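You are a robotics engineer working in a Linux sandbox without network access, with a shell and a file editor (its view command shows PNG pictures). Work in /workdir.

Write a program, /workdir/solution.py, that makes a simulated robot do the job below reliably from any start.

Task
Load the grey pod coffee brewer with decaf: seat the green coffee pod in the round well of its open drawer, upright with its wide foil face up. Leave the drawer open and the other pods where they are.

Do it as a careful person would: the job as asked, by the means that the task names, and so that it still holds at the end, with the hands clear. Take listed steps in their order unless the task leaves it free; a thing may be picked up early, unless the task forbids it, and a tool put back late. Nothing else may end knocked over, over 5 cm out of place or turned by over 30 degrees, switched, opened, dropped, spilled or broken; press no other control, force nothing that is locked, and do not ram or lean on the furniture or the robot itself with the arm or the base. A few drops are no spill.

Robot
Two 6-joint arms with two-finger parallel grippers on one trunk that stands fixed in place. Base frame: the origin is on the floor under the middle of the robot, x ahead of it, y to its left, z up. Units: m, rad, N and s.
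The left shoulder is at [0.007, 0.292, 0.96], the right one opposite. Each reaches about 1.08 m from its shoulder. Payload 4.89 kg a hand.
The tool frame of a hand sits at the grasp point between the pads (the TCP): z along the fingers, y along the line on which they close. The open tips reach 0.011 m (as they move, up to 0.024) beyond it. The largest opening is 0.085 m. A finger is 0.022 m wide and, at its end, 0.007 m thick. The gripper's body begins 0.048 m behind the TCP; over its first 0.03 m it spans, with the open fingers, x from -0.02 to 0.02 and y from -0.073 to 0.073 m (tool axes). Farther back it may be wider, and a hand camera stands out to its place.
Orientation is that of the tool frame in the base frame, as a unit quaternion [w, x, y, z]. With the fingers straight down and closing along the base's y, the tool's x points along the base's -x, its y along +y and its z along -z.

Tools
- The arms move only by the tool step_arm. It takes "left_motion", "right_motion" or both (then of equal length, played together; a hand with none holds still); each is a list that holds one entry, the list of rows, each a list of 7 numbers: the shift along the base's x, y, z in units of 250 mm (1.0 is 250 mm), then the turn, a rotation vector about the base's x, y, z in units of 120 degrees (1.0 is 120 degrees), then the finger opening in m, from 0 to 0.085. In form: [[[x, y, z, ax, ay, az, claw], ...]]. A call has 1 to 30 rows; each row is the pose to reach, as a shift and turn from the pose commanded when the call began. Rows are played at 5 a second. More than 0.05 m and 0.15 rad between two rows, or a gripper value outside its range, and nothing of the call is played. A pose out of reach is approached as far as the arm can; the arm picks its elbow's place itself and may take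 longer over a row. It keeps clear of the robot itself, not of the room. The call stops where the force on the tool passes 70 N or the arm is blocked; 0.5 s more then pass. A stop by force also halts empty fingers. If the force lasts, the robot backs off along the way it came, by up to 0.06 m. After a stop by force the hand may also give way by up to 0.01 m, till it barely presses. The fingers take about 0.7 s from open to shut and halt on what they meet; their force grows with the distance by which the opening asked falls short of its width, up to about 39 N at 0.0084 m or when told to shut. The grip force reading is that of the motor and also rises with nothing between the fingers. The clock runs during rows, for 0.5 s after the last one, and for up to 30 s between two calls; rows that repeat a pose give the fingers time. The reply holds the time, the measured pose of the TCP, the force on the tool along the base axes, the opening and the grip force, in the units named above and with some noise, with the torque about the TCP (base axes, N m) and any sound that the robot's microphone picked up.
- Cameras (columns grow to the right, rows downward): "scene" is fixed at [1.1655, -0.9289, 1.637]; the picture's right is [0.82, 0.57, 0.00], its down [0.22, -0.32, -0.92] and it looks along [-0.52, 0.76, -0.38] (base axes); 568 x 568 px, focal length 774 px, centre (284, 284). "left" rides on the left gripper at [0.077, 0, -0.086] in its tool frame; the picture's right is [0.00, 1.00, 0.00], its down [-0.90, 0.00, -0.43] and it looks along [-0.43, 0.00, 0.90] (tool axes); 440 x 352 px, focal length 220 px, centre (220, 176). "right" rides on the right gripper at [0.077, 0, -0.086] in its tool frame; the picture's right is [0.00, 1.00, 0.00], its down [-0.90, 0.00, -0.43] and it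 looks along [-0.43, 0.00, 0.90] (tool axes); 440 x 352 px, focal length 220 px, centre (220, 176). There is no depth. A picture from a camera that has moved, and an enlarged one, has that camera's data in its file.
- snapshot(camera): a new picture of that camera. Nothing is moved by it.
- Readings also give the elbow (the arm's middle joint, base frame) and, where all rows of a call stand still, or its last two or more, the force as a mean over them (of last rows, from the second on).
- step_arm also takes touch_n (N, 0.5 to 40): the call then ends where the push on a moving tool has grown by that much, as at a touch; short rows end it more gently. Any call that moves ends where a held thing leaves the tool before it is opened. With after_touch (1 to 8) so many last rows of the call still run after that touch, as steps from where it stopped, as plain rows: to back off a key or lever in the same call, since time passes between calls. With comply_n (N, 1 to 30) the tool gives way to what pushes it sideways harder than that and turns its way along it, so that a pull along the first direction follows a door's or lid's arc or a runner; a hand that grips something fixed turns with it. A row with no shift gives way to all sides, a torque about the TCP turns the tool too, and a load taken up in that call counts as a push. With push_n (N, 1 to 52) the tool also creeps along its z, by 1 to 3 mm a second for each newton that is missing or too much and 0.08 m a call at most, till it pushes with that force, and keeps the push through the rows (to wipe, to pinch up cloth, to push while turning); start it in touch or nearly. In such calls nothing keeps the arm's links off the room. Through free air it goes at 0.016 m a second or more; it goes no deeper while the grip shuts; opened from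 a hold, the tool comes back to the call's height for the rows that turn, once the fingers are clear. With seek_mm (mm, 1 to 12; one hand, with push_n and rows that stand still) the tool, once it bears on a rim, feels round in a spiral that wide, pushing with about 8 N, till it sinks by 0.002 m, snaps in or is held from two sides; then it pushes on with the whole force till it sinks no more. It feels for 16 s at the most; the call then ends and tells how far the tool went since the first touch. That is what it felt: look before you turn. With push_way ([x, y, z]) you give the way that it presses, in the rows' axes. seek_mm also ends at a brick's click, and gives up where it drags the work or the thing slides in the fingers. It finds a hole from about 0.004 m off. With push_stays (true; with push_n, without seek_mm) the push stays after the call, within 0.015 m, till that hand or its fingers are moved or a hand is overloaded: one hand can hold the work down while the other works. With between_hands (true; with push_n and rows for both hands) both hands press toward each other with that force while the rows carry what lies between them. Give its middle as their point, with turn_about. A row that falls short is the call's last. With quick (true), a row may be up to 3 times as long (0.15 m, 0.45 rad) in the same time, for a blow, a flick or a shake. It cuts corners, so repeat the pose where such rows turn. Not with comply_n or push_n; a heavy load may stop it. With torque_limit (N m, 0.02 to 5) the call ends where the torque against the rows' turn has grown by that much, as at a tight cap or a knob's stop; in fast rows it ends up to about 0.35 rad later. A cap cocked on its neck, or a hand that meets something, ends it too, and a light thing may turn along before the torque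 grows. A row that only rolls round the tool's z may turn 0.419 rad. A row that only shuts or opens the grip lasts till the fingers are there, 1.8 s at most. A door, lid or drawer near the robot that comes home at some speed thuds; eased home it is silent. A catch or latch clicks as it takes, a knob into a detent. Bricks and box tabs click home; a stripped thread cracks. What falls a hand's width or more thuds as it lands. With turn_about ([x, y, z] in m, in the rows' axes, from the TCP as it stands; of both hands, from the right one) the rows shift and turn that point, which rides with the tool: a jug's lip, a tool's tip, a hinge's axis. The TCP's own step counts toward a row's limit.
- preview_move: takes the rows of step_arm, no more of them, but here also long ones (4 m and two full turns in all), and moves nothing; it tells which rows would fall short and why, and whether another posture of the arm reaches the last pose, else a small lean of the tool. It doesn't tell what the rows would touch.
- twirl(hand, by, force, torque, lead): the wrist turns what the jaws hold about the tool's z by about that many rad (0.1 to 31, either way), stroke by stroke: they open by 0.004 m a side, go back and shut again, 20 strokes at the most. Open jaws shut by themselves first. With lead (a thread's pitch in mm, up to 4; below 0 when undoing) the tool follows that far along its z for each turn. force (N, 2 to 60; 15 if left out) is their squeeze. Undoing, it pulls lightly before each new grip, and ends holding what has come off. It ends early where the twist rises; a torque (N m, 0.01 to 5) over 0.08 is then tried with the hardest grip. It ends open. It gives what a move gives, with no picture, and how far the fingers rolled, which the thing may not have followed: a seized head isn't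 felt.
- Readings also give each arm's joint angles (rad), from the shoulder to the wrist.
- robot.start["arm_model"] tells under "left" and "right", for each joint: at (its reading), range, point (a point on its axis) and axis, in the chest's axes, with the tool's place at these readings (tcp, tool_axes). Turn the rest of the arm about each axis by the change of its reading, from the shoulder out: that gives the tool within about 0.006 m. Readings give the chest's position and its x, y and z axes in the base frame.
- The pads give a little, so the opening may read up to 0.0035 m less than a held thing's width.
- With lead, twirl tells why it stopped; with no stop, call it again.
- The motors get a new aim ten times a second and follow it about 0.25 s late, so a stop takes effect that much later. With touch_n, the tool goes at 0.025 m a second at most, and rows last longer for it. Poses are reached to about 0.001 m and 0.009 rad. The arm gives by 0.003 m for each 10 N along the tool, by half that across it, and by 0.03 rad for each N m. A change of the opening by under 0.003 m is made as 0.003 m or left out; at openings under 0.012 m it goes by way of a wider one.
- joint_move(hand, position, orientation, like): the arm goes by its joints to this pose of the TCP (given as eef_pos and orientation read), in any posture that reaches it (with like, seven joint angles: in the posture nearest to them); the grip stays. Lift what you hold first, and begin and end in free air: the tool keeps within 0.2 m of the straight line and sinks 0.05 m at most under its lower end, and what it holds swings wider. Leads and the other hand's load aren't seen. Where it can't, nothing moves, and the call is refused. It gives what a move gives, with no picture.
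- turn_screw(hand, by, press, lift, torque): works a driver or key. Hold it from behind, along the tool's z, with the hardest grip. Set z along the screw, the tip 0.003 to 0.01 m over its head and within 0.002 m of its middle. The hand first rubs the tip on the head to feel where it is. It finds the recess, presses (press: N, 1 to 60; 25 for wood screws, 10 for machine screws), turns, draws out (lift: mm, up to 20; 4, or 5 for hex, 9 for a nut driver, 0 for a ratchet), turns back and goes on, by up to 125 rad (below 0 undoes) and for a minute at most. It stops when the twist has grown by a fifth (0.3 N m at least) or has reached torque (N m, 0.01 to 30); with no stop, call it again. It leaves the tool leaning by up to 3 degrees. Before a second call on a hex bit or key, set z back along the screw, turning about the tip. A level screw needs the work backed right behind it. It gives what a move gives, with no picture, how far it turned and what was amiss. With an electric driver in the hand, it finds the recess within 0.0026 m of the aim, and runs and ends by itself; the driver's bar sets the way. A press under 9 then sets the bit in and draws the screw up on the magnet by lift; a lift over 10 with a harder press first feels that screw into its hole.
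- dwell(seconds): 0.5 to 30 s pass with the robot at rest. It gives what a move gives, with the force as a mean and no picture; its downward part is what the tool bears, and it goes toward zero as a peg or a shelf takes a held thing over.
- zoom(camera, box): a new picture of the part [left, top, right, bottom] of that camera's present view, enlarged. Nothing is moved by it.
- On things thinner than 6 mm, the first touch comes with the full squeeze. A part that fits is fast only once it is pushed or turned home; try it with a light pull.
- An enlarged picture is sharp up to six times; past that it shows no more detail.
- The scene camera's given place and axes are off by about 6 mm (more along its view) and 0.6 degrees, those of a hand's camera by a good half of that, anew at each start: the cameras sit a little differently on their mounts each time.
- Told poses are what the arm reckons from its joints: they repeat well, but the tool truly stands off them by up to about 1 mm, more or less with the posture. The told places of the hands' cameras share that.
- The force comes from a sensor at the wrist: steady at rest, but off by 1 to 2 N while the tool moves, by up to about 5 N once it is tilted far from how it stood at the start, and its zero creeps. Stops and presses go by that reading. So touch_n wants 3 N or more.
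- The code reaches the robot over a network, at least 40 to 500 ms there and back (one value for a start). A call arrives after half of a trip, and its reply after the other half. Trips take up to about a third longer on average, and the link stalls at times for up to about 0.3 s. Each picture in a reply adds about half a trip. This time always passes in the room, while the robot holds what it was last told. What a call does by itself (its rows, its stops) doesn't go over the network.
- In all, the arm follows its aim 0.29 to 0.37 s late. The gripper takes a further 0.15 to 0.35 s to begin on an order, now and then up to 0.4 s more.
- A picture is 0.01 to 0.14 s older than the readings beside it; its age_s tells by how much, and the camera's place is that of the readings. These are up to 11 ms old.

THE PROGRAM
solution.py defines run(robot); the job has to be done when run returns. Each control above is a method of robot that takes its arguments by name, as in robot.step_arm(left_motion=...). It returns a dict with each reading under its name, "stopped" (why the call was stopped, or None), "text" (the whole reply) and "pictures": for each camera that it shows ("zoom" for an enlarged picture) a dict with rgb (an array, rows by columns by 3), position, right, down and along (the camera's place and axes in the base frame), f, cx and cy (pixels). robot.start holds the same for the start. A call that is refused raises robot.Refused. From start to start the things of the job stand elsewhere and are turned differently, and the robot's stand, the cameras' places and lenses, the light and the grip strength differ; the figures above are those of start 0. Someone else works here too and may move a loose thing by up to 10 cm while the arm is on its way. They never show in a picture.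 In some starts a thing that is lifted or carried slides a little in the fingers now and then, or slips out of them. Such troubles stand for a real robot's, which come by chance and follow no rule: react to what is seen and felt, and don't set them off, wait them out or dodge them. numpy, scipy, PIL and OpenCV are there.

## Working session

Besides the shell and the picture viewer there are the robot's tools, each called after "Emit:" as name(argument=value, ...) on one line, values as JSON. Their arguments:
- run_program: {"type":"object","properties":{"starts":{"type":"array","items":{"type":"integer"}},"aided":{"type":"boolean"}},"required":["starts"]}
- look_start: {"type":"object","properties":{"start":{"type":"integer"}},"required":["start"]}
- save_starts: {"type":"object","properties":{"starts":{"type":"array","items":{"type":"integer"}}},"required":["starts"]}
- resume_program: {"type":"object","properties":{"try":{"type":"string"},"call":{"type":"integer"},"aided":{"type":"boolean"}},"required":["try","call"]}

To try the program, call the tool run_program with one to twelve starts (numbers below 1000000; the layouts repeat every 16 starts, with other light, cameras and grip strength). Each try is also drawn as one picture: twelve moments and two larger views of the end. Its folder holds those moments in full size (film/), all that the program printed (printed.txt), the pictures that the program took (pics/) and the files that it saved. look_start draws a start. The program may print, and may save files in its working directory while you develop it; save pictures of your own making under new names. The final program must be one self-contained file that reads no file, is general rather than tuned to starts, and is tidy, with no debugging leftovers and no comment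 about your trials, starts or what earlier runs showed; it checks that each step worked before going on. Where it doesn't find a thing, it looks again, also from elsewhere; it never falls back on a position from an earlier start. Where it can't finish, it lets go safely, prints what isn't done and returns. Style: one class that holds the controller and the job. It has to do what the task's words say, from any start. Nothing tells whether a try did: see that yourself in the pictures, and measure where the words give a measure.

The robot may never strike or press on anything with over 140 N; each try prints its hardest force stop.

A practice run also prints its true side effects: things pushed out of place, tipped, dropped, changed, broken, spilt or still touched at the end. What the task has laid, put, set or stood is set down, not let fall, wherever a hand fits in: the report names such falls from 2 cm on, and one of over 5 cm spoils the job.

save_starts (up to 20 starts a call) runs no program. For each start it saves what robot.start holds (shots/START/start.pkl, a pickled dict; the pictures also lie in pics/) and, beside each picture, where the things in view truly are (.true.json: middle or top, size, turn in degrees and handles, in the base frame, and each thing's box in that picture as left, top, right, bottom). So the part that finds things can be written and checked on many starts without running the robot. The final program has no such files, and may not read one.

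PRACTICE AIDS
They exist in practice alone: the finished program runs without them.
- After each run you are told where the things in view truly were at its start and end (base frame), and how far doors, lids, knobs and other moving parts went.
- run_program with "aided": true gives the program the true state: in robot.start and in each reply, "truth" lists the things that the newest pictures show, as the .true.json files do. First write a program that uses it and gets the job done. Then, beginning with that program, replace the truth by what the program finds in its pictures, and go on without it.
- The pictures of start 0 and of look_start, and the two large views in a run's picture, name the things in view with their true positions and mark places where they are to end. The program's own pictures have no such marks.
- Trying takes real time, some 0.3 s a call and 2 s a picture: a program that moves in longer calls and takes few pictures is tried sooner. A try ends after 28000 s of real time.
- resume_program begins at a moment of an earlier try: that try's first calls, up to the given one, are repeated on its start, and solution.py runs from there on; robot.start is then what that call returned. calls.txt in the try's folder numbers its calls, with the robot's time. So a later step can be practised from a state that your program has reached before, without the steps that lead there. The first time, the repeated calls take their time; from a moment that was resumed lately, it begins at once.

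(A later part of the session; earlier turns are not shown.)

```bash
cd /workdir; cmp solution.py dev/main.py && echo same; cat runs/024_start53/calls.txt | tr '\n' ';' | cut -c1-1500; echo; ls runs/024_start53/pics | grep png | tr '\n' ' '; ls runs/024_start53/film
```

```text
same
1 2.4 s step_arm;2 2.5 s snapshot;3 4.5 s step_arm;4 4.5 s snapshot;5 5.9 s snapshot;6 8.2 s step_arm;7 8.3 s snapshot;8 8.4 s snapshot;9 11.4 s step_arm;10 11.5 s snapshot;11 13.7 s step_arm;12 13.8 s snapshot;13 18.2 s step_arm;14 18.3 s snapshot;15 19.5 s step_arm;16 20.8 s step_arm;17 20.9 s snapshot;18 21.0 s snapshot;19 22.8 s step_arm;20 22.9 s snapshot;21 25.5 s step_arm;22 25.5 s snapshot;23 29.8 s step_arm;24 29.8 s snapshot;25 32.4 s step_arm;26 32.5 s snapshot;27 35.1 s step_arm;28 35.2 s snapshot;29 37.1 s step_arm;30 37.1 s snapshot;31 38.6 s step_arm;32 38.7 s snapshot;33 40.5 s step_arm;34 42.1 s dwell;35 42.1 s snapshot;36 42.2 s snapshot;37 42.3 s snapshot;38 42.4 s snapshot;39 45.1 s step_arm;40 45.2 s snapshot;41 45.3 s snapshot;42 47.6 s step_arm;43 47.6 s snapshot;44 47.7 s snapshot;45 50.8 s step_arm;46 50.9 s snapshot;47 51.0 s snapshot;48 54.8 s step_arm;49 54.8 s snapshot;50 55.0 s snapshot;51 60.5 s step_arm;52 60.5 s snapshot;53 60.6 s snapshot;54 64.8 s step_arm;55 64.8 s snapshot;56 64.9 s snapshot;57 68.0 s step_arm;58 68.0 s snapshot;59 68.1 s snapshot;60 72.9 s step_arm;61 72.9 s snapshot;62 73.0 s snapshot;63 73.1 s snapshot;64 73.2 s snapshot;65 77.5 s step_arm;66 77.5 s snapshot;67 77.6 s snapshot;68 79.9 s step_arm;69 79.9 s snapshot;70 80.0 s snapshot;71 83.2 s step_arm;72 83.3 s snapshot;73 83.4 s snapshot;74 87.6 s step_arm;75 87.7 s snapshot;76 87.8 s snapshot;77 93.4 s step_arm;78 93.5 s snapshot;79 93.5 s snapshot;80 97.5 s step_arm;

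000_left.png 000_right.png 000_scene.png 002_left.png 004_right.png 005_scene.png 007_right.png 008_scene.png 010_right.png 013_right.png 015_right.png 019_right.png 020_scene.png 022_right.png 024_right.png 027_right.png 029_right.png 032_right.png 034_right.png 036_right.png 040_right.png 041_scene.png 042_right.png 043_scene.png 045_right.png 046_scene.png 048_right.png 049_scene.png 051_right.png 052_scene.png 054_right.png 055_scene.png 058_right.png 059_scene.png 061_right.png 062_scene.png 064_right.png 065_scene.png 067_left.png 068_scene.png 069_left.png 070_scene.png 072_left.png 073_scene.png 075_left.png 076_scene.png 078_left.png 079_scene.png 081_left.png 082_scene.png 085_left.png 086_scene.png 088_left.png 089_scene.png 091_left.png 092_scene.png 00_0s.png
01_14s.png
02_21s.png
03_40s.png
04_45s.png
05_55s.png
06_61s.png
07_73s.png
08_80s.png
09_93s.png
10_98s.png
11_106s.png
```

View /workdir/runs/024_start53/film.png

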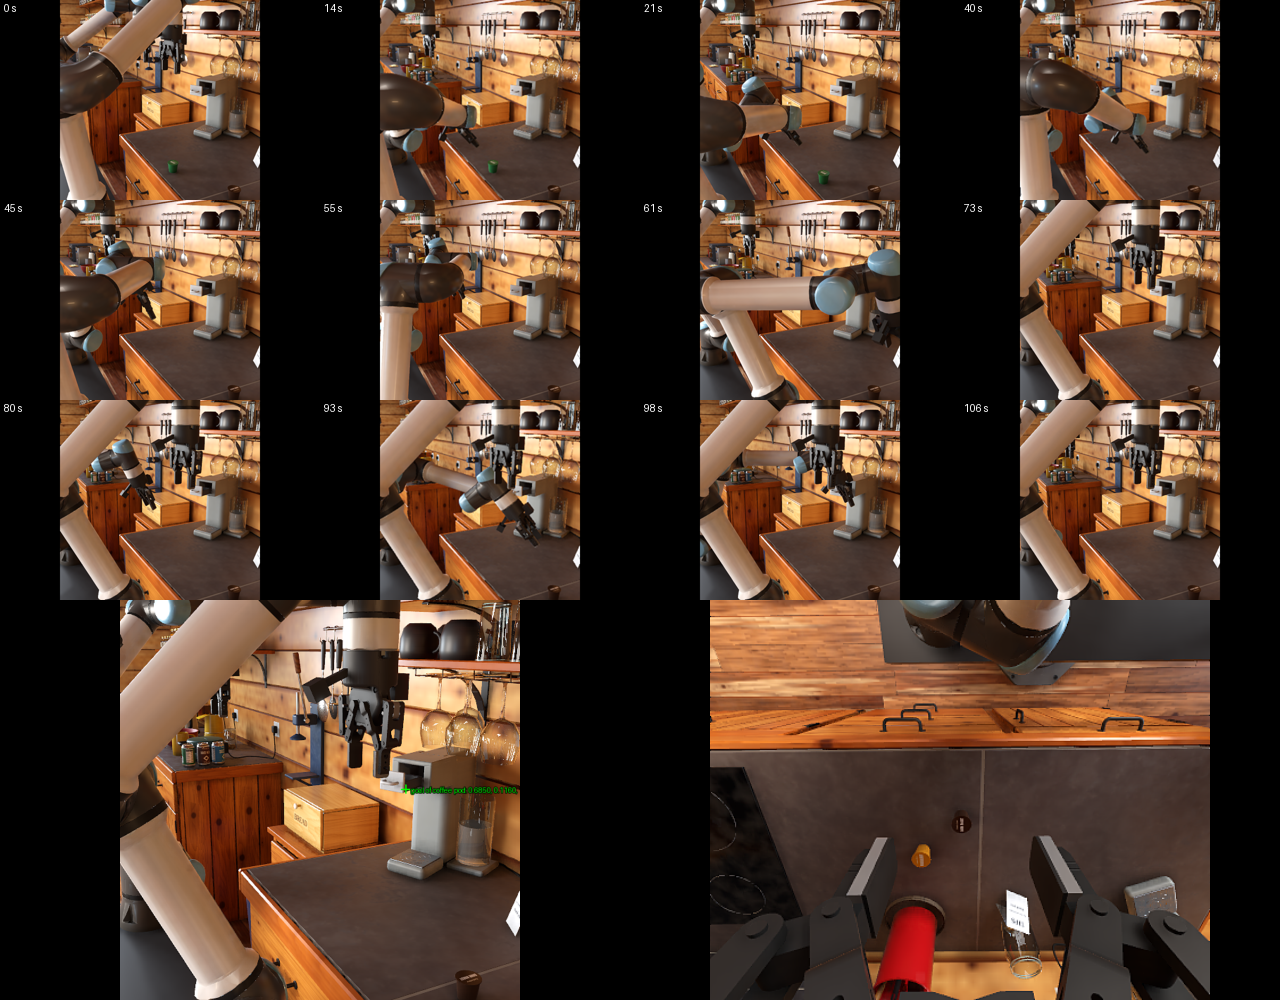

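```bash
cd /workdir; cmp dev/main.py solution.py && echo same; wc -l solution.py; sed -n 1,330p dev/main.py
```

```text
same
980 solution.py
"""Seat the green coffee pod, foil up, in the open drawer of the brewer.

The brewer and the pod are found by fitting their outlines to the pictures. The
pod is taken by its rim with the hand leaning back, so that the wrist keeps
clear of what hangs over the brewer, and is lowered into the well till it
touches. A pod that has fallen over is stood up on the counter and taken again.
Poses are 4 x 4 frames in the base frame; lengths are in metres.
"""
from functools import partial

import cv2
import numpy as np
from scipy import ndimage
from scipy.optimize import least_squares
from scipy.spatial.transform import Rotation

UP = np.array([0.0, 0.0, 1.0])
SIDES = {"left": 1, "right": -1}
OTHER = {"left": "right", "right": "left"}

# The brewer as rounded boxes (low corner, high corner, radius). Its origin is
# the middle of the well's floor, and x points the way that the drawer opens.
BREWER = np.array([
    [48, -35, -3.5, 56, 35, 48, 2.5],         # front plate of the drawer
    [-31, -33, -3, 48, 33, 23.5, 1],          # tray of the drawer
    [-304, -60, -18, -37.5, 60, 62.5, 4],     # head
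    [-147, -60, -262, -25, 60, -225, 12],     # drip tray
    [-327, -59.5, -262, -143, 59.5, 0, 21],   # column
    [56, -26, 15, 82, 26, 27, 5],             # handle
    [-262, 60, -262, -158, 172, -50, 10],     # water tank
]) / 1000
PLATE, TRAY, HEAD = BREWER[:3]
EDGE_SPACING = (0.006, 0.012, 0.016, 0.018, 0.03)  # for the parts that have clear edges

# The pod's origin is its middle, and z points to the foil.
POD_HALF, POD_FOOT, POD_NECK, POD_RIM = 0.0205, 0.017, 0.021, 0.023  # half its height, and radii
UPRIGHT, LYING, OVERTURNED = np.radians([0, 82, 180])                # its axis at rest, from straight up

# The hand, in the tool's axes, and the arm.
CAMERA = np.array([0.077, 0.0, -0.086])
SIGHT = np.array([-np.sin(0.24), 0.0, np.cos(0.24)])  # a line of sight that clears the fingers
FINGER_CORNER = np.array([0.011, 0.0, 0.022])         # the lowest point of a hand that leans back
JOINTS = [0, 1, 3, 4, 5, 6]                           # the readings of the joints that move
SHOULDER_REACH = 0.168                                # farther ahead, its housing may meet the counter

OPEN, SQUEEZE = 0.066, 0.0065               # the opening, and how far under the pod's width to close
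DEEP, SHALLOW = -0.003, 0.007               # from the TCP to the held rim, along the fingers
TRAVEL, CARRY, CREEP = 0.035, 0.025, 0.008  # per row
LIFT = 0.065
ROUNDS = 40
SEAT_LEANS = np.radians([35, 42, 48])
HEADINGS = np.radians(np.arange(-180, 180, 15))
CIRCLE = np.array([[np.cos(a), np.sin(a)] for a in np.linspace(0, 2 * np.pi, 48, endpoint=False)])
MAP_CORNER, MAP_CELL, MAP_SHAPE = np.array([0.1, -0.9]), 0.005, (220, 360)


# Geometry

def unit(v):
    return v / np.linalg.norm(v, axis=-1, keepdims=True)


def grid(*steps):
    return np.stack(np.meshgrid(*steps, indexing="ij"), -1).reshape(-1, len(steps))


def heading_of(v):
    return np.arctan2(v[..., 1], v[..., 0])


def turn(vectors):
    vectors = np.asarray(vectors, float)
    return Rotation.from_rotvec(vectors.reshape(-1, 3)).as_matrix().reshape(*vectors.shape, 3)


def turn_between(a, b):
    """The rotation vectors that take the axes of the frames a to those of b."""
    change = b[..., :3, :3] @ np.swapaxes(a[..., :3, :3], -1, -2)
    return Rotation.from_matrix(change.reshape(-1, 3, 3)).as_rotvec().reshape(change.shape[:-1])


def apart(a, b):
    """The distance and the angle between frames."""
    return (np.linalg.norm(b[..., :3, 3] - a[..., :3, 3], axis=-1),
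            np.linalg.norm(turn_between(a, b), axis=-1))


def leaning(heading, angle):
    """Axes whose z leans from straight up by the angle, toward the heading."""
    return turn(np.multiply.outer(heading, UP)) @ turn(np.multiply.outer(angle, [0, 1, 0]))


def tool_axes(heading, tilt):
    """Axes of a hand whose fingers lean from straight down toward the heading."""
    return leaning(heading, np.pi - tilt)


def frame(origin, axes):
    frames = np.zeros(np.broadcast_shapes(np.shape(origin)[:-1], axes.shape[:-2]) + (4, 4))
    frames[..., :3, :3], frames[..., :3, 3], frames[..., 3, 3] = axes, origin, 1
    return frames


def shifted(frames, shift):
    return frame(frames[..., :3, 3] + shift, frames[..., :3, :3])


def backed(frames, distance):
    return shifted(frames, -distance * frames[..., :3, 2])


def to_world(frames, points):
    return points @ np.swapaxes(frames[..., :3, :3], -1, -2) + frames[..., None, :3, 3]


def to_local(pose, points):
    return (points - pose[:3, 3]) @ pose[:3, :3]


def between(a, b, count, long_way=False):
    """So many even steps from the frames a to the frames b, the last of them b."""
    spin = turn_between(a, b)
    if long_way:
        spin = spin - 2 * np.pi * unit(spin + 1e-9 * UP)
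    shares = np.arange(1, count + 1) / count
    return frame(a[..., :3, 3] + np.multiply.outer(shares, b[..., :3, 3] - a[..., :3, 3]),
                 turn(np.multiply.outer(shares, spin)) @ a[..., :3, :3])


def ring(radius, height):
    return np.c_[radius * CIRCLE, np.full(len(CIRCLE), height)]


# Pictures

def make_view(picture, mount):
    axes = np.array([picture["right"], picture["down"], picture["along"]], float).T
    smooth = cv2.GaussianBlur(picture["rgb"].astype(np.float32), (0, 0), 0.9)
    return dict(rgb=smooth, log=np.log(smooth + 25), axes=axes, f=picture["f"],
                eye=picture["position"] + axes @ mount,
                middle=np.array([picture["cx"], picture["cy"]]) - 0.5,
                size=np.array(smooth.shape[1::-1]))


def depth(view, points):
    return np.maximum((points - view["eye"]) @ view["axes"][:, 2], 1e-3)


def project(view, points):
    across = (points - view["eye"]) @ view["axes"][:, :2]
    return view["middle"] + view["f"] * across / depth(view, points)[..., None]


def in_frame(view, pixels):
    return ((pixels > 3) & (pixels < view["size"] - 3)).all(-1)


def sample(image, pixels):
    """The image's values at pixels that come as rows by columns by 2."""
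    return cv2.remap(image, pixels.astype(np.float32), None, cv2.INTER_LINEAR,
                     borderMode=cv2.BORDER_REPLICATE)


def mount_error(view, tool, opening):
    """How far a hand's camera sits off its told place, from the light sides of the pads."""
    x, y0, y1, z0, z1 = 0.011, 0.0012, 0.0067, -0.0265, 0.0085
    rim = [(y, z, way, 0) for z in np.linspace(z0 + 0.002, z1 - 0.004, 8)
           for y, way in ((y0, 1), (y1, -1))]
    rim += [(y, z, 0, way) for y in np.linspace(y0 + 0.0015, y1 - 0.0015, 4)
            for z, way in ((z0, 1), (z1, -1))]
    points = np.array([[x, s * (opening / 2 + y), z] for y, z, _, _ in rim for s in (-1, 1)])
    inward = np.array([[0, s * dy, dz] for _, _, dy, dz in rim for s in (-1, 1)])
    grey, best = view["log"].mean(2), np.zeros(3)
    for step, count, gap in ((0.001, 13, 0.0009), (0.0002, 7, 0.0005)):
        tries = best + step * grid(*[np.arange(-count, count + 1)] * 3)
        tools = shifted(tool, -tries @ view["axes"].T)
        inner, outer = (sample(grey, project(view, to_world(tools, points + g * inward)))
                        for g in (gap, -gap))
        score = np.tanh((inner - outer) / 0.5).mean(1)
        best = tries[score.argmax()]
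    return best if score.max() > 0.3 else np.zeros(3)


def find_edges(view, pixels, normals, span, reach):
    """How far along each normal the likeliest colour edge lies, and how strong it is."""
    steps = np.arange(-np.ceil(reach.max()) - 2, np.ceil(reach.max()) + 3)
    lines = pixels[:, None] + normals[:, None] * steps[:, None]
    profile = sum(sample(view["log"], lines + k * span[:, None]) for k in np.linspace(-1, 1, 5)) / 5
    slope = np.linalg.norm(profile[:, 2:] - profile[:, :-2], axis=2) / 2
    before, here, after, steps = slope[:, :-2], slope[:, 1:-1], slope[:, 2:], steps[2:-2]
    strength = here * ((here >= after) & (here > before))
    offset = steps + 0.5 * (before - after) / np.minimum(before - 2 * here + after, -1e-9)
    likely = np.sqrt(strength) * np.exp(-(steps / reach[:, None]) ** 2)
    best = np.arange(len(pixels)), likely.argmax(1)
    return np.where(strength[best] > 0, offset[best], 0), strength[best]


def match_outline(view, outline, pose, reach):
    """Per point of an outline: how it moves with the pose, its gap to an edge, trust and noise."""
    eye = to_local(pose, view["eye"])
    points, tangents = outline(eye, pose)
    seen = in_frame(view, project(view, to_world(pose, points)))
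    if not seen.any():
        return np.zeros((0, 9))
    points, tangents = points[seen], tangents[seen]
    normals = unit(np.cross(tangents, eye - points))
    pixels = project(view, to_world(pose, points))
    span = project(view, to_world(pose, points + tangents)) - pixels
    across = normals @ pose[:3, :3].T @ view["axes"][:, :2]
    scale = view["f"] / depth(view, to_world(pose, points)) / np.linalg.norm(across, axis=1)
    offset, strength = find_edges(view, pixels, unit(across), span, np.minimum(reach * scale + 1, 30))
    return np.c_[normals, np.cross(points, normals), offset / scale,
                 np.clip((strength - 0.008) / 0.03, 0, 1), np.maximum(reach / 3, 0.7 / scale)]


def fit_outline(views, outline, pose, doubt, reaches):
    """Move a model till its outline lies on the edges in the views.

    The doubt tells how far it may shift along and turn about its own axes.
    Gives the share of the outline that was found, and the new pose.
    """
    moved, prior = np.zeros(6), np.asarray(doubt) ** -2.0
    for reach in reaches:
        matches = np.concatenate([match_outline(view, outline, pose, reach) for view in views])
        if len(matches) < 30:
            return 0.0, pose
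        rows, (gaps, trust, noise), step = matches[:, :6], matches[:, 6:].T, np.zeros(6)
        for _ in range(6):
            found = trust / (1 + ((gaps - rows @ step) / noise) ** 2)
            weighted = rows.T * found / (2 * noise) ** 2
            step = np.linalg.solve(weighted @ rows + np.diag(prior), weighted @ gaps - prior * moved)
        pose, moved = pose @ frame(step[:3], turn(step[3:])), moved + step
    return found.mean(), pose


def best_first(fits):
    return sorted(fits, key=lambda fit: -fit[0])


# The brewer and the counter

def brewer_edges():
    """Points along the brewer's edges: the part, the point, its tangent and its outward sides."""
    found = []
    for part, (box, spacing) in enumerate(zip(BREWER, EDGE_SPACING)):
        middle, half = (box[:3] + box[3:6]) / 2, (box[3:6] - box[:3]) / 2 - box[6]
        for k, along in enumerate(np.eye(3)):
            count = int(2 * half[k] / spacing + 0.3)
            for t, a, b in grid(np.arange(count) + 0.5, [-1, 1], [-1, 1]):
                sides = np.roll([0, a, b], k)
                point = middle + half * (sides + along * (2 * t / count - 1))
                found.append([part, *point, *along, *sides])
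    found = np.array(found)
    return found[:, 0].astype(int), found[:, 1:4], found[:, 4:7], found[:, 7:]


BREWER_EDGES = brewer_edges()


def parts_hiding(eye, points, margin):
    """For each part of the brewer, grown by a margin, which points it hides; all in its own axes."""
    sight = eye - points + 1e-9
    a, b = (BREWER[:, None, :3] - margin - points) / sight, (BREWER[:, None, 3:6] + margin - points) / sight
    return np.maximum(np.minimum(a, b).max(-1), 0) < np.minimum(np.maximum(a, b).min(-1), 1)


def brewer_outline(eye, _):
    """Points and short tangents on the contours of the brewer's parts, as seen from the eye."""
    part, core, along, sides = BREWER_EDGES
    normals = unit(np.cross(along, eye - core))
    normals *= np.sign((normals * sides).sum(1, keepdims=True))
    contour = (normals * sides).min(1) > -1e-9
    part, points, along = part[contour], (core + BREWER[part, 6:] * normals)[contour], along[contour]
    hidden = parts_hiding(eye, points, -0.3 * BREWER[:, None, 6:])
    hidden[part, np.arange(len(part))] = False
    return points[~hidden.any(0)], 0.003 * along[~hidden.any(0)]


def brewer_distance(brewer, points):
    local = to_local(brewer, points)[..., None, :]
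    past = np.maximum(BREWER[:, :3] - local, local - BREWER[:, 3:6]) + BREWER[:, 6:]
    return (np.linalg.norm(np.maximum(past, 0), axis=-1) - BREWER[:, 6]).min(-1)


def light_spots(views):
    """The places within reach that look lightest and greyest in all of the views."""
    steps = np.arange(0.35, 1.05, 0.01), np.arange(-0.7, 0.7, 0.01), np.arange(0.95, 1.45, 0.01)
    points, score = grid(*steps).reshape(*map(len, steps), 3), 0
    for view in views:
        pale = 2 * view["log"].min(2) - view["log"].max(2)
        pale = cv2.GaussianBlur(pale, (0, 0), 7) - 0.5 * cv2.GaussianBlur(pale, (0, 0), 25)
        pixels = project(view, points.reshape(-1, len(steps[2]), 3))
        score = score + np.where(in_frame(view, pixels), sample(pale, pixels), -np.inf)
    score = score.reshape(points.shape[:3])
    peaks = (score == ndimage.maximum_filter(score, 5)) & np.isfinite(score)
    return points[peaks][np.argsort(-score[peaks])[:10]]


def find_brewer(views):
    """Try each light spot as the drawer's front plate; gives the best fit."""
    fits = [(0.0, frame(spot, leaning(heading_of(-spot) + angle, 0))
             @ frame(-(PLATE[:3] + PLATE[3:6]) / 2, np.eye(3)))
            for spot in light_spots(views) for angle in np.radians(np.arange(-84, 85, 14))]
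    doubt = [0.015] * 3 + [1e-5, 1e-5, 0.15]
    stages = (20, (0.015, 0.012)), (5, (0.012, 0.008, 0.008, 0.005)), (1, (0.005, 0.003, 0.003))
    for keep, reaches in stages:
        fits = [fit_outline(views, brewer_outline, pose, doubt, reaches) for _, pose in fits]
        fits = best_first(fits)[:keep]
    return fits[0] if fits else (0.0, None)


def map_counter(views, height, middle):
    """Each cell's distance from all that isn't bare counter, and the heading of the room's lines.

    The counter's colour is taken from around the given middle. The green pod counts as bare.
    """
    cells = grid(*map(np.arange, MAP_SHAPE)).reshape(*MAP_SHAPE, 2) * MAP_CELL + MAP_CORNER
    near = np.linalg.norm(cells - middle[:2], axis=2) < 0.2
    bare, lines = np.zeros(MAP_SHAPE, bool), 0j
    for view in views:
        pixels = project(view, np.dstack([cells, np.full(MAP_SHAPE, height)]))
        seen = in_frame(view, pixels) & (pixels[..., 1] < 0.57 * view["size"][1])  # not the fingers
        if not (seen & near).any():
            continue
        rgb = sample(view["rgb"], pixels)
        colour, ground = np.log(rgb + 25), np.log(cv2.medianBlur(rgb.astype(np.uint8), 35) + 25.0)
        drift, mark = ground - np.median(colour[seen & near], axis=0), colour - ground
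        counter = (abs(drift.mean(2)) < 0.6) & (drift.std(2) < 0.12)
        plain = (abs(mark.mean(2)) < 0.16) & (mark.std(2) < 0.035)
        bare |= seen & (counter & plain | ndimage.binary_dilation(is_green(rgb), iterations=2))
```

```bash
cd /workdir; sed -n 330,680p dev/main.py
```

```text
        bare |= seen & (counter & plain | ndimage.binary_dilation(is_green(rgb), iterations=2))
        grey = cv2.GaussianBlur(colour.mean(2), (0, 0), 1.5)
        slope = cv2.Scharr(grey, -1, 0, 1) + 1j * cv2.Scharr(grey, -1, 1, 0)
        lines += (np.exp(4j * np.angle(slope)) * np.minimum(abs(slope), 1))[seen].sum()
    return ndimage.distance_transform_edt(ndimage.binary_closing(bare)) * MAP_CELL, np.angle(lines) / 4


# The pod

def pod_outline(eye, pose, brewer):
    """Points and short tangents on the contours of the pod that the eye sees past the brewer."""
    flare = (POD_NECK - POD_FOOT) / (2 * POD_HALF)
    grazing = np.clip((POD_FOOT + flare * (eye[2] + POD_HALF)) / np.hypot(*eye[:2]), -1, 1)
    around = np.cross(UP, ring(1, 0))
    foot = (CIRCLE @ unit(eye[:2]) > grazing) != (eye[2] < -POD_HALF)
    points, tangents = ring(POD_FOOT, -POD_HALF)[foot], around[foot]
    for side in (-1, 1) if abs(grazing) < 1 else ():
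        outward = turn(side * np.arccos(grazing) * UP) @ unit(eye * [1, 1, 0])
        flank = np.tile(UP + flare * outward, (12, 1))
        heights = np.linspace(0.1, 1.8, 12)[:, None] * POD_HALF
        points = np.r_[points, POD_FOOT * outward - POD_HALF * UP + heights * flank]
        tangents = np.r_[tangents, flank]
    at_foil = points + (eye - points) * (POD_HALF - points[:, 2:]) / (eye[2] - points[:, 2:])
    seen = (eye[2] < POD_HALF) | (np.hypot(*at_foil[:, :2].T) > POD_RIM)
    points, tangents = np.r_[points[seen], ring(POD_RIM, POD_HALF)], np.r_[tangents[seen], around]
    place = np.linalg.inv(brewer) @ pose
    seen = ~parts_hiding(to_world(place, eye), to_world(place, points), 0.002).any(0)
    return points[seen], 0.001 * tangents[seen]


POD_HULL = np.r_[ring(POD_FOOT, -POD_HALF), ring(POD_RIM, POD_HALF)]


def is_green(rgb):
    red, green, blue = cv2.split(rgb)
    return (green - np.maximum(red, 0.85 * blue)) / (green + 20) > 0.17


def green_patches(view):
    """The convex hulls of the green patches in a view, the largest first."""
    _, labels, stats, _ = cv2.connectedComponentsWithStats(is_green(view["rgb"]).astype(np.uint8))
    areas = stats[:, cv2.CC_STAT_AREA]
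    return [cv2.convexHull(cv2.findNonZero((labels == k).astype(np.uint8)))[:, 0].astype(float)
            for k in 1 + np.argsort(-areas[1:])[:6] if areas[k] > 25]


def patch_at(view, centre):
    """The largest green patch that may be a pod at about this place, or None."""
    reach = 0.05 * view["f"] / depth(view, centre)
    return next((hull for hull in green_patches(view)
                 if np.linalg.norm(hull.mean(0) - project(view, centre)) < reach), None)


def patch_misfit(views, hulls, pose, noise):
    """In each direction round each green patch, how badly the pod in this pose matches it.

    Glare and fingers hide parts of the pod, so green that is missing counts less than green outside.
    """
    points = to_world(pose, POD_HULL)
    past = np.concatenate([((hull @ CIRCLE.T).max(0) - (project(view, points) @ CIRCLE.T).max(0))
                           * depth(view, pose[:3, 3]) / view["f"] for view, hull in zip(views, hulls)])
    return np.sqrt(np.log1p((past / noise) ** 2)) * np.where(past < 0, -0.5, 1)


def fit_patches(views, hulls, pose, doubt):
    """How well the pod can be made to cover these green patches, and its pose then."""
    def misfit(x, noise):
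        return np.r_[patch_misfit(views, hulls, pose @ frame(x[:3], turn(x[3:])), noise), x / doubt]

    x = np.zeros(6)
    for noise in (0.004, 0.001):
        fit = least_squares(misfit, x, x_scale=[0.001] * 3 + [0.05] * 3, args=(noise,), max_nfev=15)
        x = fit.x
    return -fit.cost, pose @ frame(x[:3], turn(x[3:]))


def fit_pod(views, brewer, guesses, shift, lean):
    """The pod's pose, within about this shift and lean of one of the guesses, or None."""
    def merit(fit):
        share, pose = fit
        strayed = apart(pose, guesses[0])[0] / shift
        return share - 0.02 * strayed ** 2 - 0.5 * np.mean(patch_misfit(views, hulls, pose, 0.003) ** 2)

    hulls = [patch_at(view, guesses[0][:3, 3]) for view in views]
    if any(hull is None for hull in hulls):
        return None
    doubt = np.array([shift] * 3 + [lean, lean, 1e-3])
    rough = best_first(fit_patches(views, hulls, guess, doubt) for guess in guesses)[:3]
    nearer = unit(views[-1]["eye"] - guesses[0][:3, 3])  # glare makes a patch look small, so far
    starts = guesses + [shifted(pose, k * nearer) for _, pose in rough for k in (0, 0.004, 0.008)]
    outline, reaches = partial(pod_outline, brewer=brewer), (0.003, 0.003, 0.002, 0.0015, 0.001, 0.001)
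    share, pose = max((fit_outline(views, outline, start, doubt, reaches) for start in starts), key=merit)
    return pose if share > 0.5 else None


def at_rest(pod, heading):
    """The pod's frame with its y level, and its axis as it stands or lies if it's near to that."""
    axis = pod[:3, 2]
    lean = np.arccos(np.clip(axis[2], -1, 1))
    lean = next((rest for rest in (UPRIGHT, LYING, OVERTURNED) if abs(lean - rest) < 0.2), lean)
    return frame(pod[:3, 3], leaning(heading if lean in (UPRIGHT, OVERTURNED) else heading_of(axis), lean))


def pod_grasps():
    """Ways to hold the pod: the hand's frames in the pod's, the widths held and what each costs.

    A deep hold on the rim is the secure one. The others serve to turn a fallen pod.
    """
    rim, body, straight, across = POD_HALF * UP, -0.008 * UP, np.eye(3), turn(np.pi / 2 * UP)
    kinds = [(rim, lean, straight, DEEP, 0.045, 3.5) for lean in SEAT_LEANS]
    for sign in (1, -1):
        kinds += [(rim, sign * lean, straight, SHALLOW, 0.045, np.interp(lean, [1.0, 1.4], [4, 7]))
                  for lean in np.radians([20, 35, 42, 50, 65, 82, 100, 115, 130])]
        kinds += [(body, sign * lean, straight, 0.003, 0.040, 7.5) for lean in np.radians([128, 135])]
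        kinds += [(0 * UP, sign * np.pi / 2, across, back, 0.041, cost)
                  for back, cost in ((0.013, 8), (0.027, 9))]
    holds = [backed(frame(aim, tool_axes(HEADINGS, lean) @ roll), back)
             for aim, lean, roll, back, _, _ in kinds]
    widths, costs = np.repeat([kind[4:] for kind in kinds], len(HEADINGS), axis=0).T
    return np.concatenate(holds), widths, costs


# The arm

def hand_spheres(opening):
    """The hand and wrist as spheres (x, y, z, radius) in the tool's axes."""
    tip, pad = 0.024 - 0.013 * (opening / 0.085) ** 2.6, opening / 2 + 0.0035
    side = [(x, pad, tip - z, 0.004) for x in (-0.0075, 0.0075) for z in (0.004, 0.018, 0.033)]
    side += [(0, pad + 0.008, tip - 0.045, 0.013), (0, 0.03 + 0.27 * opening, -0.063, 0.021),
             (0, 0.018, -0.068, 0.023), (0.05, 0.008, -0.096, 0.019), (0.078, 0.008, -0.096, 0.019)]
    middle = [(-0.036, 0, -0.1, 0.024), (0, 0, -0.11, 0.044)]
    middle += [(0, 0, -z, 0.055) for z in (0.15, 0.19, 0.23, 0.27)]
    return np.r_[side, np.multiply(side, [1, -1, 1, 1]), middle]


def arm_chain(model, chest, angles):
    """The points and axes of the joints, and the tool's frame, at these joint angles."""
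    link, points, axes = np.broadcast_to(chest, angles.shape[:-1] + (4, 4)), [], []
    for k, joint in enumerate(JOINTS):
        point, axis = np.array(model["point"][joint]), unit(np.array(model["axis"][joint]))
        points.append(link[..., :3, :3] @ point + link[..., :3, 3])
        axes.append(link[..., :3, :3] @ axis)
        spin = turn(np.multiply.outer(angles[..., k] - model["at"][joint], axis))
        link = link @ frame(point - spin @ point, spin)
    tool = link @ frame(model["tcp"], np.array(model["tool_axes"]).T)
    return np.stack(points, -2), np.stack(axes, -2), tool


def arm_follow(model, chest, angles, routes):
    """The joint angles along routes (steps by routes by 4 by 4), starting from these angles."""
    angles, found = np.tile(angles, (routes.shape[1], 1)), []
    for goals in routes:
        for _ in range(3):
            points, axes, tools = arm_chain(model, chest, angles)
            error = np.c_[goals[:, :3, 3] - tools[:, :3, 3], 0.3 * turn_between(tools, goals)]
            effect = np.concatenate([np.cross(axes, tools[:, None, :3, 3] - points), 0.3 * axes], 2)
            damped = effect @ effect.transpose(0, 2, 1) + 1e-5 * np.eye(6)
            step = np.linalg.solve(damped, effect @ error[..., None])
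            angles = angles + np.clip(step[..., 0], -0.4, 0.4)
        found.append(angles)
    return np.array(found)


class PodLoader:
    """Moves the arms, and loads the brewer with them."""

    def __init__(self, robot):
        self.robot = robot
        self.state = robot.start
        self.models = robot.start["arm_model"]
        self.chest = frame(robot.start["chest position"], np.array(robot.start["chest axes"]).T)
        self.height = min(self.tool(hand)[2, 3] for hand in SIDES)  # where the hands wait
        self.hand = "right"
        self.opening = OPEN
        self.mounts = {"scene": np.zeros(3)}
        self.brewer = None   # its frame
        self.counter = None  # its height
        self.inward = None   # the level direction toward the wall behind the brewer
        self.free = None     # map of the free room on the counter
        self.pod = None      # where the green pod was last seen
        self.grip = None     # its frame in the tool's axes while it's held
        self.failed = []     # poses at which a move or a grip went wrong

    # Reading and moving

    def tool(self, hand=None):
        hand = hand or self.hand
        w, x, y, z = self.state[f"{hand}_orientation"]
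        return frame(self.state[f"{hand}_eef_pos"], Rotation.from_quat([x, y, z, w]).as_matrix())

    def look(self, camera=None):
        camera = camera or self.hand
        return make_view(self.robot.snapshot(camera=camera)["pictures"][camera], self.mounts[camera])

    def holding(self):
        return self.grip is not None and self.state[f"{self.hand}_width"] > self.opening + 0.0015

    def step(self, rows, hand, **options):
        """Play rows of shifts and turns; tells whether they ran without a stop."""
        motion = [[*map(float, row), float(self.opening)] for row in rows]
        try:
            self.state = self.robot.step_arm(**{f"{hand}_motion": [motion]}, **options)
        except self.robot.Refused as refusal:
            print(f"A move was refused: {refusal}")
            return False
        return not self.state["stopped"]

    def set_fingers(self, opening):
        self.opening = opening
        self.step(np.zeros((2, 6)), self.hand)

    def move(self, stops, pace, hand=None, **options):
        """Go straight from pose to pose; tells whether the hand got to the last one."""
        hand = hand or self.hand
        poses = self.tool(hand)[None]
        for stop in stops:
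            distance, angle = apart(poses[-1], stop)
            if distance > 0.001 or angle > 0.005:
                poses = np.r_[poses, between(poses[-1], stop, int(max(distance, angle / 3.4) / pace) + 1)]
        held = self.holding()
        for k in range(1, len(poses), 25):
            here, part = self.tool(hand), poses[k:k + 25]
            rows = np.c_[(part[:, :3, 3] - here[:3, 3]) / 0.25, turn_between(here, part) / np.radians(120)]
            ran = self.step(rows, hand, **options)
            distance, angle = apart(self.tool(hand), part[-1])
            if not ran or distance > 0.006 or angle > 0.04:
                if not options and self.holding() == held:
                    self.failed.append(stops[-1])
                return False
        return True

    # Planning

    def behind_drawer(self, points):
        """How far points lie nearer to the wall than the front of the brewer's head."""
        return (points - to_world(self.brewer, np.array([HEAD[3], 0, 0]))) @ self.inward

    def free_around(self, points):
        """How far from these points the counter is bare."""
        cells = ((points[..., :2] - MAP_CORNER) / MAP_CELL + 0.5).astype(int)
        cells = np.clip(cells, 0, np.subtract(MAP_SHAPE, 1))
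        return self.free[cells[..., 0], cells[..., 1]]

    def judge(self, poses, angles, spheres, floor):
        """The strain of standing so (infinite if the arm can't), and the room to each obstacle.

        The obstacles: all under the floor (a height over the counter), the brewer, whatever may
        hang over it, the robot's mast and the other hand.
        """
        model = self.models[self.hand]
        joints, _, tools = arm_chain(model, self.chest, angles)
        root, end = joints[..., 2, :], joints[..., 3, :]
        forearm = [root + share * (end - root) for share in (0, 0.3, 0.6, 0.85, 1)]
        links = np.stack([*forearm, joints[..., 4, :], joints[..., 5, :]], -2)
        points = np.concatenate([to_world(poses, spheres[:, :3]), links], -2)
        radii = np.r_[spheres[:, 3], np.full(links.shape[-2], 0.06)]
        height, behind = points[..., 2] - self.counter, self.behind_drawer(points)
        overhead = np.maximum(-behind, self.brewer[2, 3] + HEAD[5] + 0.015 - points[..., 2])
        mast = np.linalg.norm(points[..., :2] - self.chest[:2, 3], axis=-1) - 0.07
        off = points - self.tool(OTHER[self.hand])[:3, 3]
        other = np.linalg.norm(np.minimum(off, [np.inf, np.inf, 0]), axis=-1) - 0.07
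        room = np.array([height - floor, brewer_distance(self.brewer, points), overhead, mast, other]) - radii

        crowding = np.maximum(radii + 0.02 - self.free_around(points), 0) * (height - radii < 0.05)
        elbow, (low, high) = angles[..., 2], np.array(model["range"])[JOINTS].T
        strain = (60 * crowding.max(-1) + 30 * np.maximum(behind + radii, 0).max(-1)
                  + 3 * np.maximum(0.7 - elbow, 0) + 8 * np.maximum(elbow - 2.3, 0))
        reached = (apart(tools, poses)[0] < 0.002) & (elbow > 0.36)
        reached &= ((angles > low + 0.05) & (angles < high - 0.05)).all(-1)
        reached &= joints[..., 1, 0] - self.chest[0, 3] < SHOULDER_REACH
        return np.where(reached, strain, np.inf), room.min(-1)

    def costs(self, stops, spheres, floor=0.0, margin=0.002):
        """For each choice of poses in turn (stops by choices by 4 by 4), how bad it is to go there."""
        model = self.models[self.hand]
        home = np.array(model["at"])[JOINTS]
        lead = between(arm_chain(model, self.chest, home)[2], stops[0], 8)
        angles = arm_follow(model, self.chest, home, np.r_[lead, stops])[len(lead):]
        angles[..., 5] = (angles[..., 5] + np.pi) % (2 * np.pi) - np.pi
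        strain, room = self.judge(np.array(stops), angles, spheres, floor)
        cost = np.where(room.min(0) > margin, strain, np.inf).max(0)
        for pose, stop in ((pose, stop) for pose in self.failed for stop in stops):
            distance, angle = apart(pose, stop)
            cost = cost + 2 * ((distance < 0.05) & (angle < 0.3))
        return cost

    def route_to(self, goal):
        """The stops of the easiest clear way to a pose, or None."""
        here, spheres = self.tool(), hand_spheres(self.opening)
        if self.holding():
            spheres = np.r_[spheres, [[*self.grip[:3, 3], POD_RIM + 0.003]]]
        open_air = to_world(self.brewer, np.array([0.22, 0, 0.1]))[0]
        ends = [np.array([end, shifted(end, 0.1 * UP), shifted(end, -0.1 * self.inward), backed(end, 0.1),
                          frame(open_air, end[:3, :3])]) for end in (here, goal)]
        first, last = np.repeat(ends[0], len(ends[1]), axis=0), np.tile(ends[1], (len(ends[0]), 1, 1))
        halfway = np.concatenate([between(first, last, 2, long_way)[0] for long_way in (False, True)])
        stops = np.array(np.broadcast_arrays(here, np.r_[first, first], halfway, np.r_[last, last], goal))
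        poses = np.concatenate([stops[:1]] + [between(a, b, 8) for a, b in zip(stops, stops[1:])])
        now = np.array(self.state[f"{self.hand}_joint angles"])[JOINTS]
        angles = arm_follow(self.models[self.hand], self.chest, now, poses)
        strain, room = self.judge(poses, angles, spheres, 0.038)
        distance, angle = apart(stops[:-1], stops[1:])
        cost = distance.sum(0) + 0.15 * angle.sum(0) + 0.1 * strain[1:].mean(0)
        cost += 40 * (np.maximum(0.008 - room[0], 0) + np.maximum(0.025 - room[1:].min(0), 0)).mean(0)
        cost[(room.min(1) < np.minimum(0.004, room[:, 0] - 0.001)).any(0)] = np.inf
        return stops[1:, cost.argmin()] if np.isfinite(cost.min()) else None

    def go(self, goals, costs=(0,)):
        """Go to the cheapest goal that has a clear way; gives its index, or None on failure."""
        for k in np.argsort(costs)[:20]:
            route = self.route_to(goals[k]) if np.isfinite(costs[k]) else None
            if route is not None:
                return k if self.move(route, TRAVEL) else None
        return None

    def park(self):
        self.go([frame([0.28, 0.38 * SIDES[self.hand], self.height], tool_axes(0, 0))])

    def change_hands(self):
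        self.park()
        self.hand = OTHER[self.hand]

    def view_of(self, target, tilt, distance, earlier=()):
        """A picture of the target from about this tilt and from elsewhere than before, or None."""
        headings, tilts = grid(heading_of(self.inward) + HEADINGS, np.radians([10, 25, 40, 50])).T
        axes = tool_axes(headings, tilts)
        sight = axes @ SIGHT
        poses = frame(target - distance * sight - axes @ CAMERA, axes)
        line = target - np.linspace(0.05, distance, 12)[:, None, None] * sight
        cost = self.costs([poses], hand_spheres(self.opening), 2 * POD_HALF, 0.015)
        cost += 2 * abs(tilts - tilt) + 0.3 * apart(self.tool(), poses)[1] - 0.5 * sight @ self.inward
        cost += 150 * np.maximum(0.03 - brewer_distance(self.brewer, line).min(0), 0)
        for view in earlier:
            cost += 3 * (sight @ unit(target - view["eye"]) > np.cos(0.35))
        return None if self.go(poses, cost) is None else self.look()

    def placings(self, grip, spot, ledge, headings, tilts, rest):
        """Poses of the hand that put the pod down on a spot so that it rests so, and their costs.

        They lie a little past the touch, unless the fingertips would then meet the ledge.
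        """
        hands, spheres = frame(0 * UP, tool_axes(*grid(headings, tilts).T)), hand_spheres(2 * POD_RIM)
        askew = abs(np.arccos(np.clip((hands @ grip)[:, 2, 2], -1, 1)) - rest)
        near = askew <= max(askew.min(), 0.25)
        hands, askew, pods = hands[near], askew[near], hands[near] @ grip
        poses = shifted(hands, spot - np.c_[pods[:, :2, 3], to_world(pods, POD_HULL)[..., 2].min(1)])
        tips = (to_world(poses, spheres[:, :3])[..., 2] - spheres[:, 3]).min(1)
        gap = np.maximum(ledge + 0.001 - tips, -0.004)
        poses = shifted(poses, np.outer(gap, UP))
        stops = [shifted(poses, 0.06 * UP), shifted(poses, 0.008 * UP), backed(poses, 0.07)]
        cost = self.costs(stops, spheres)
```

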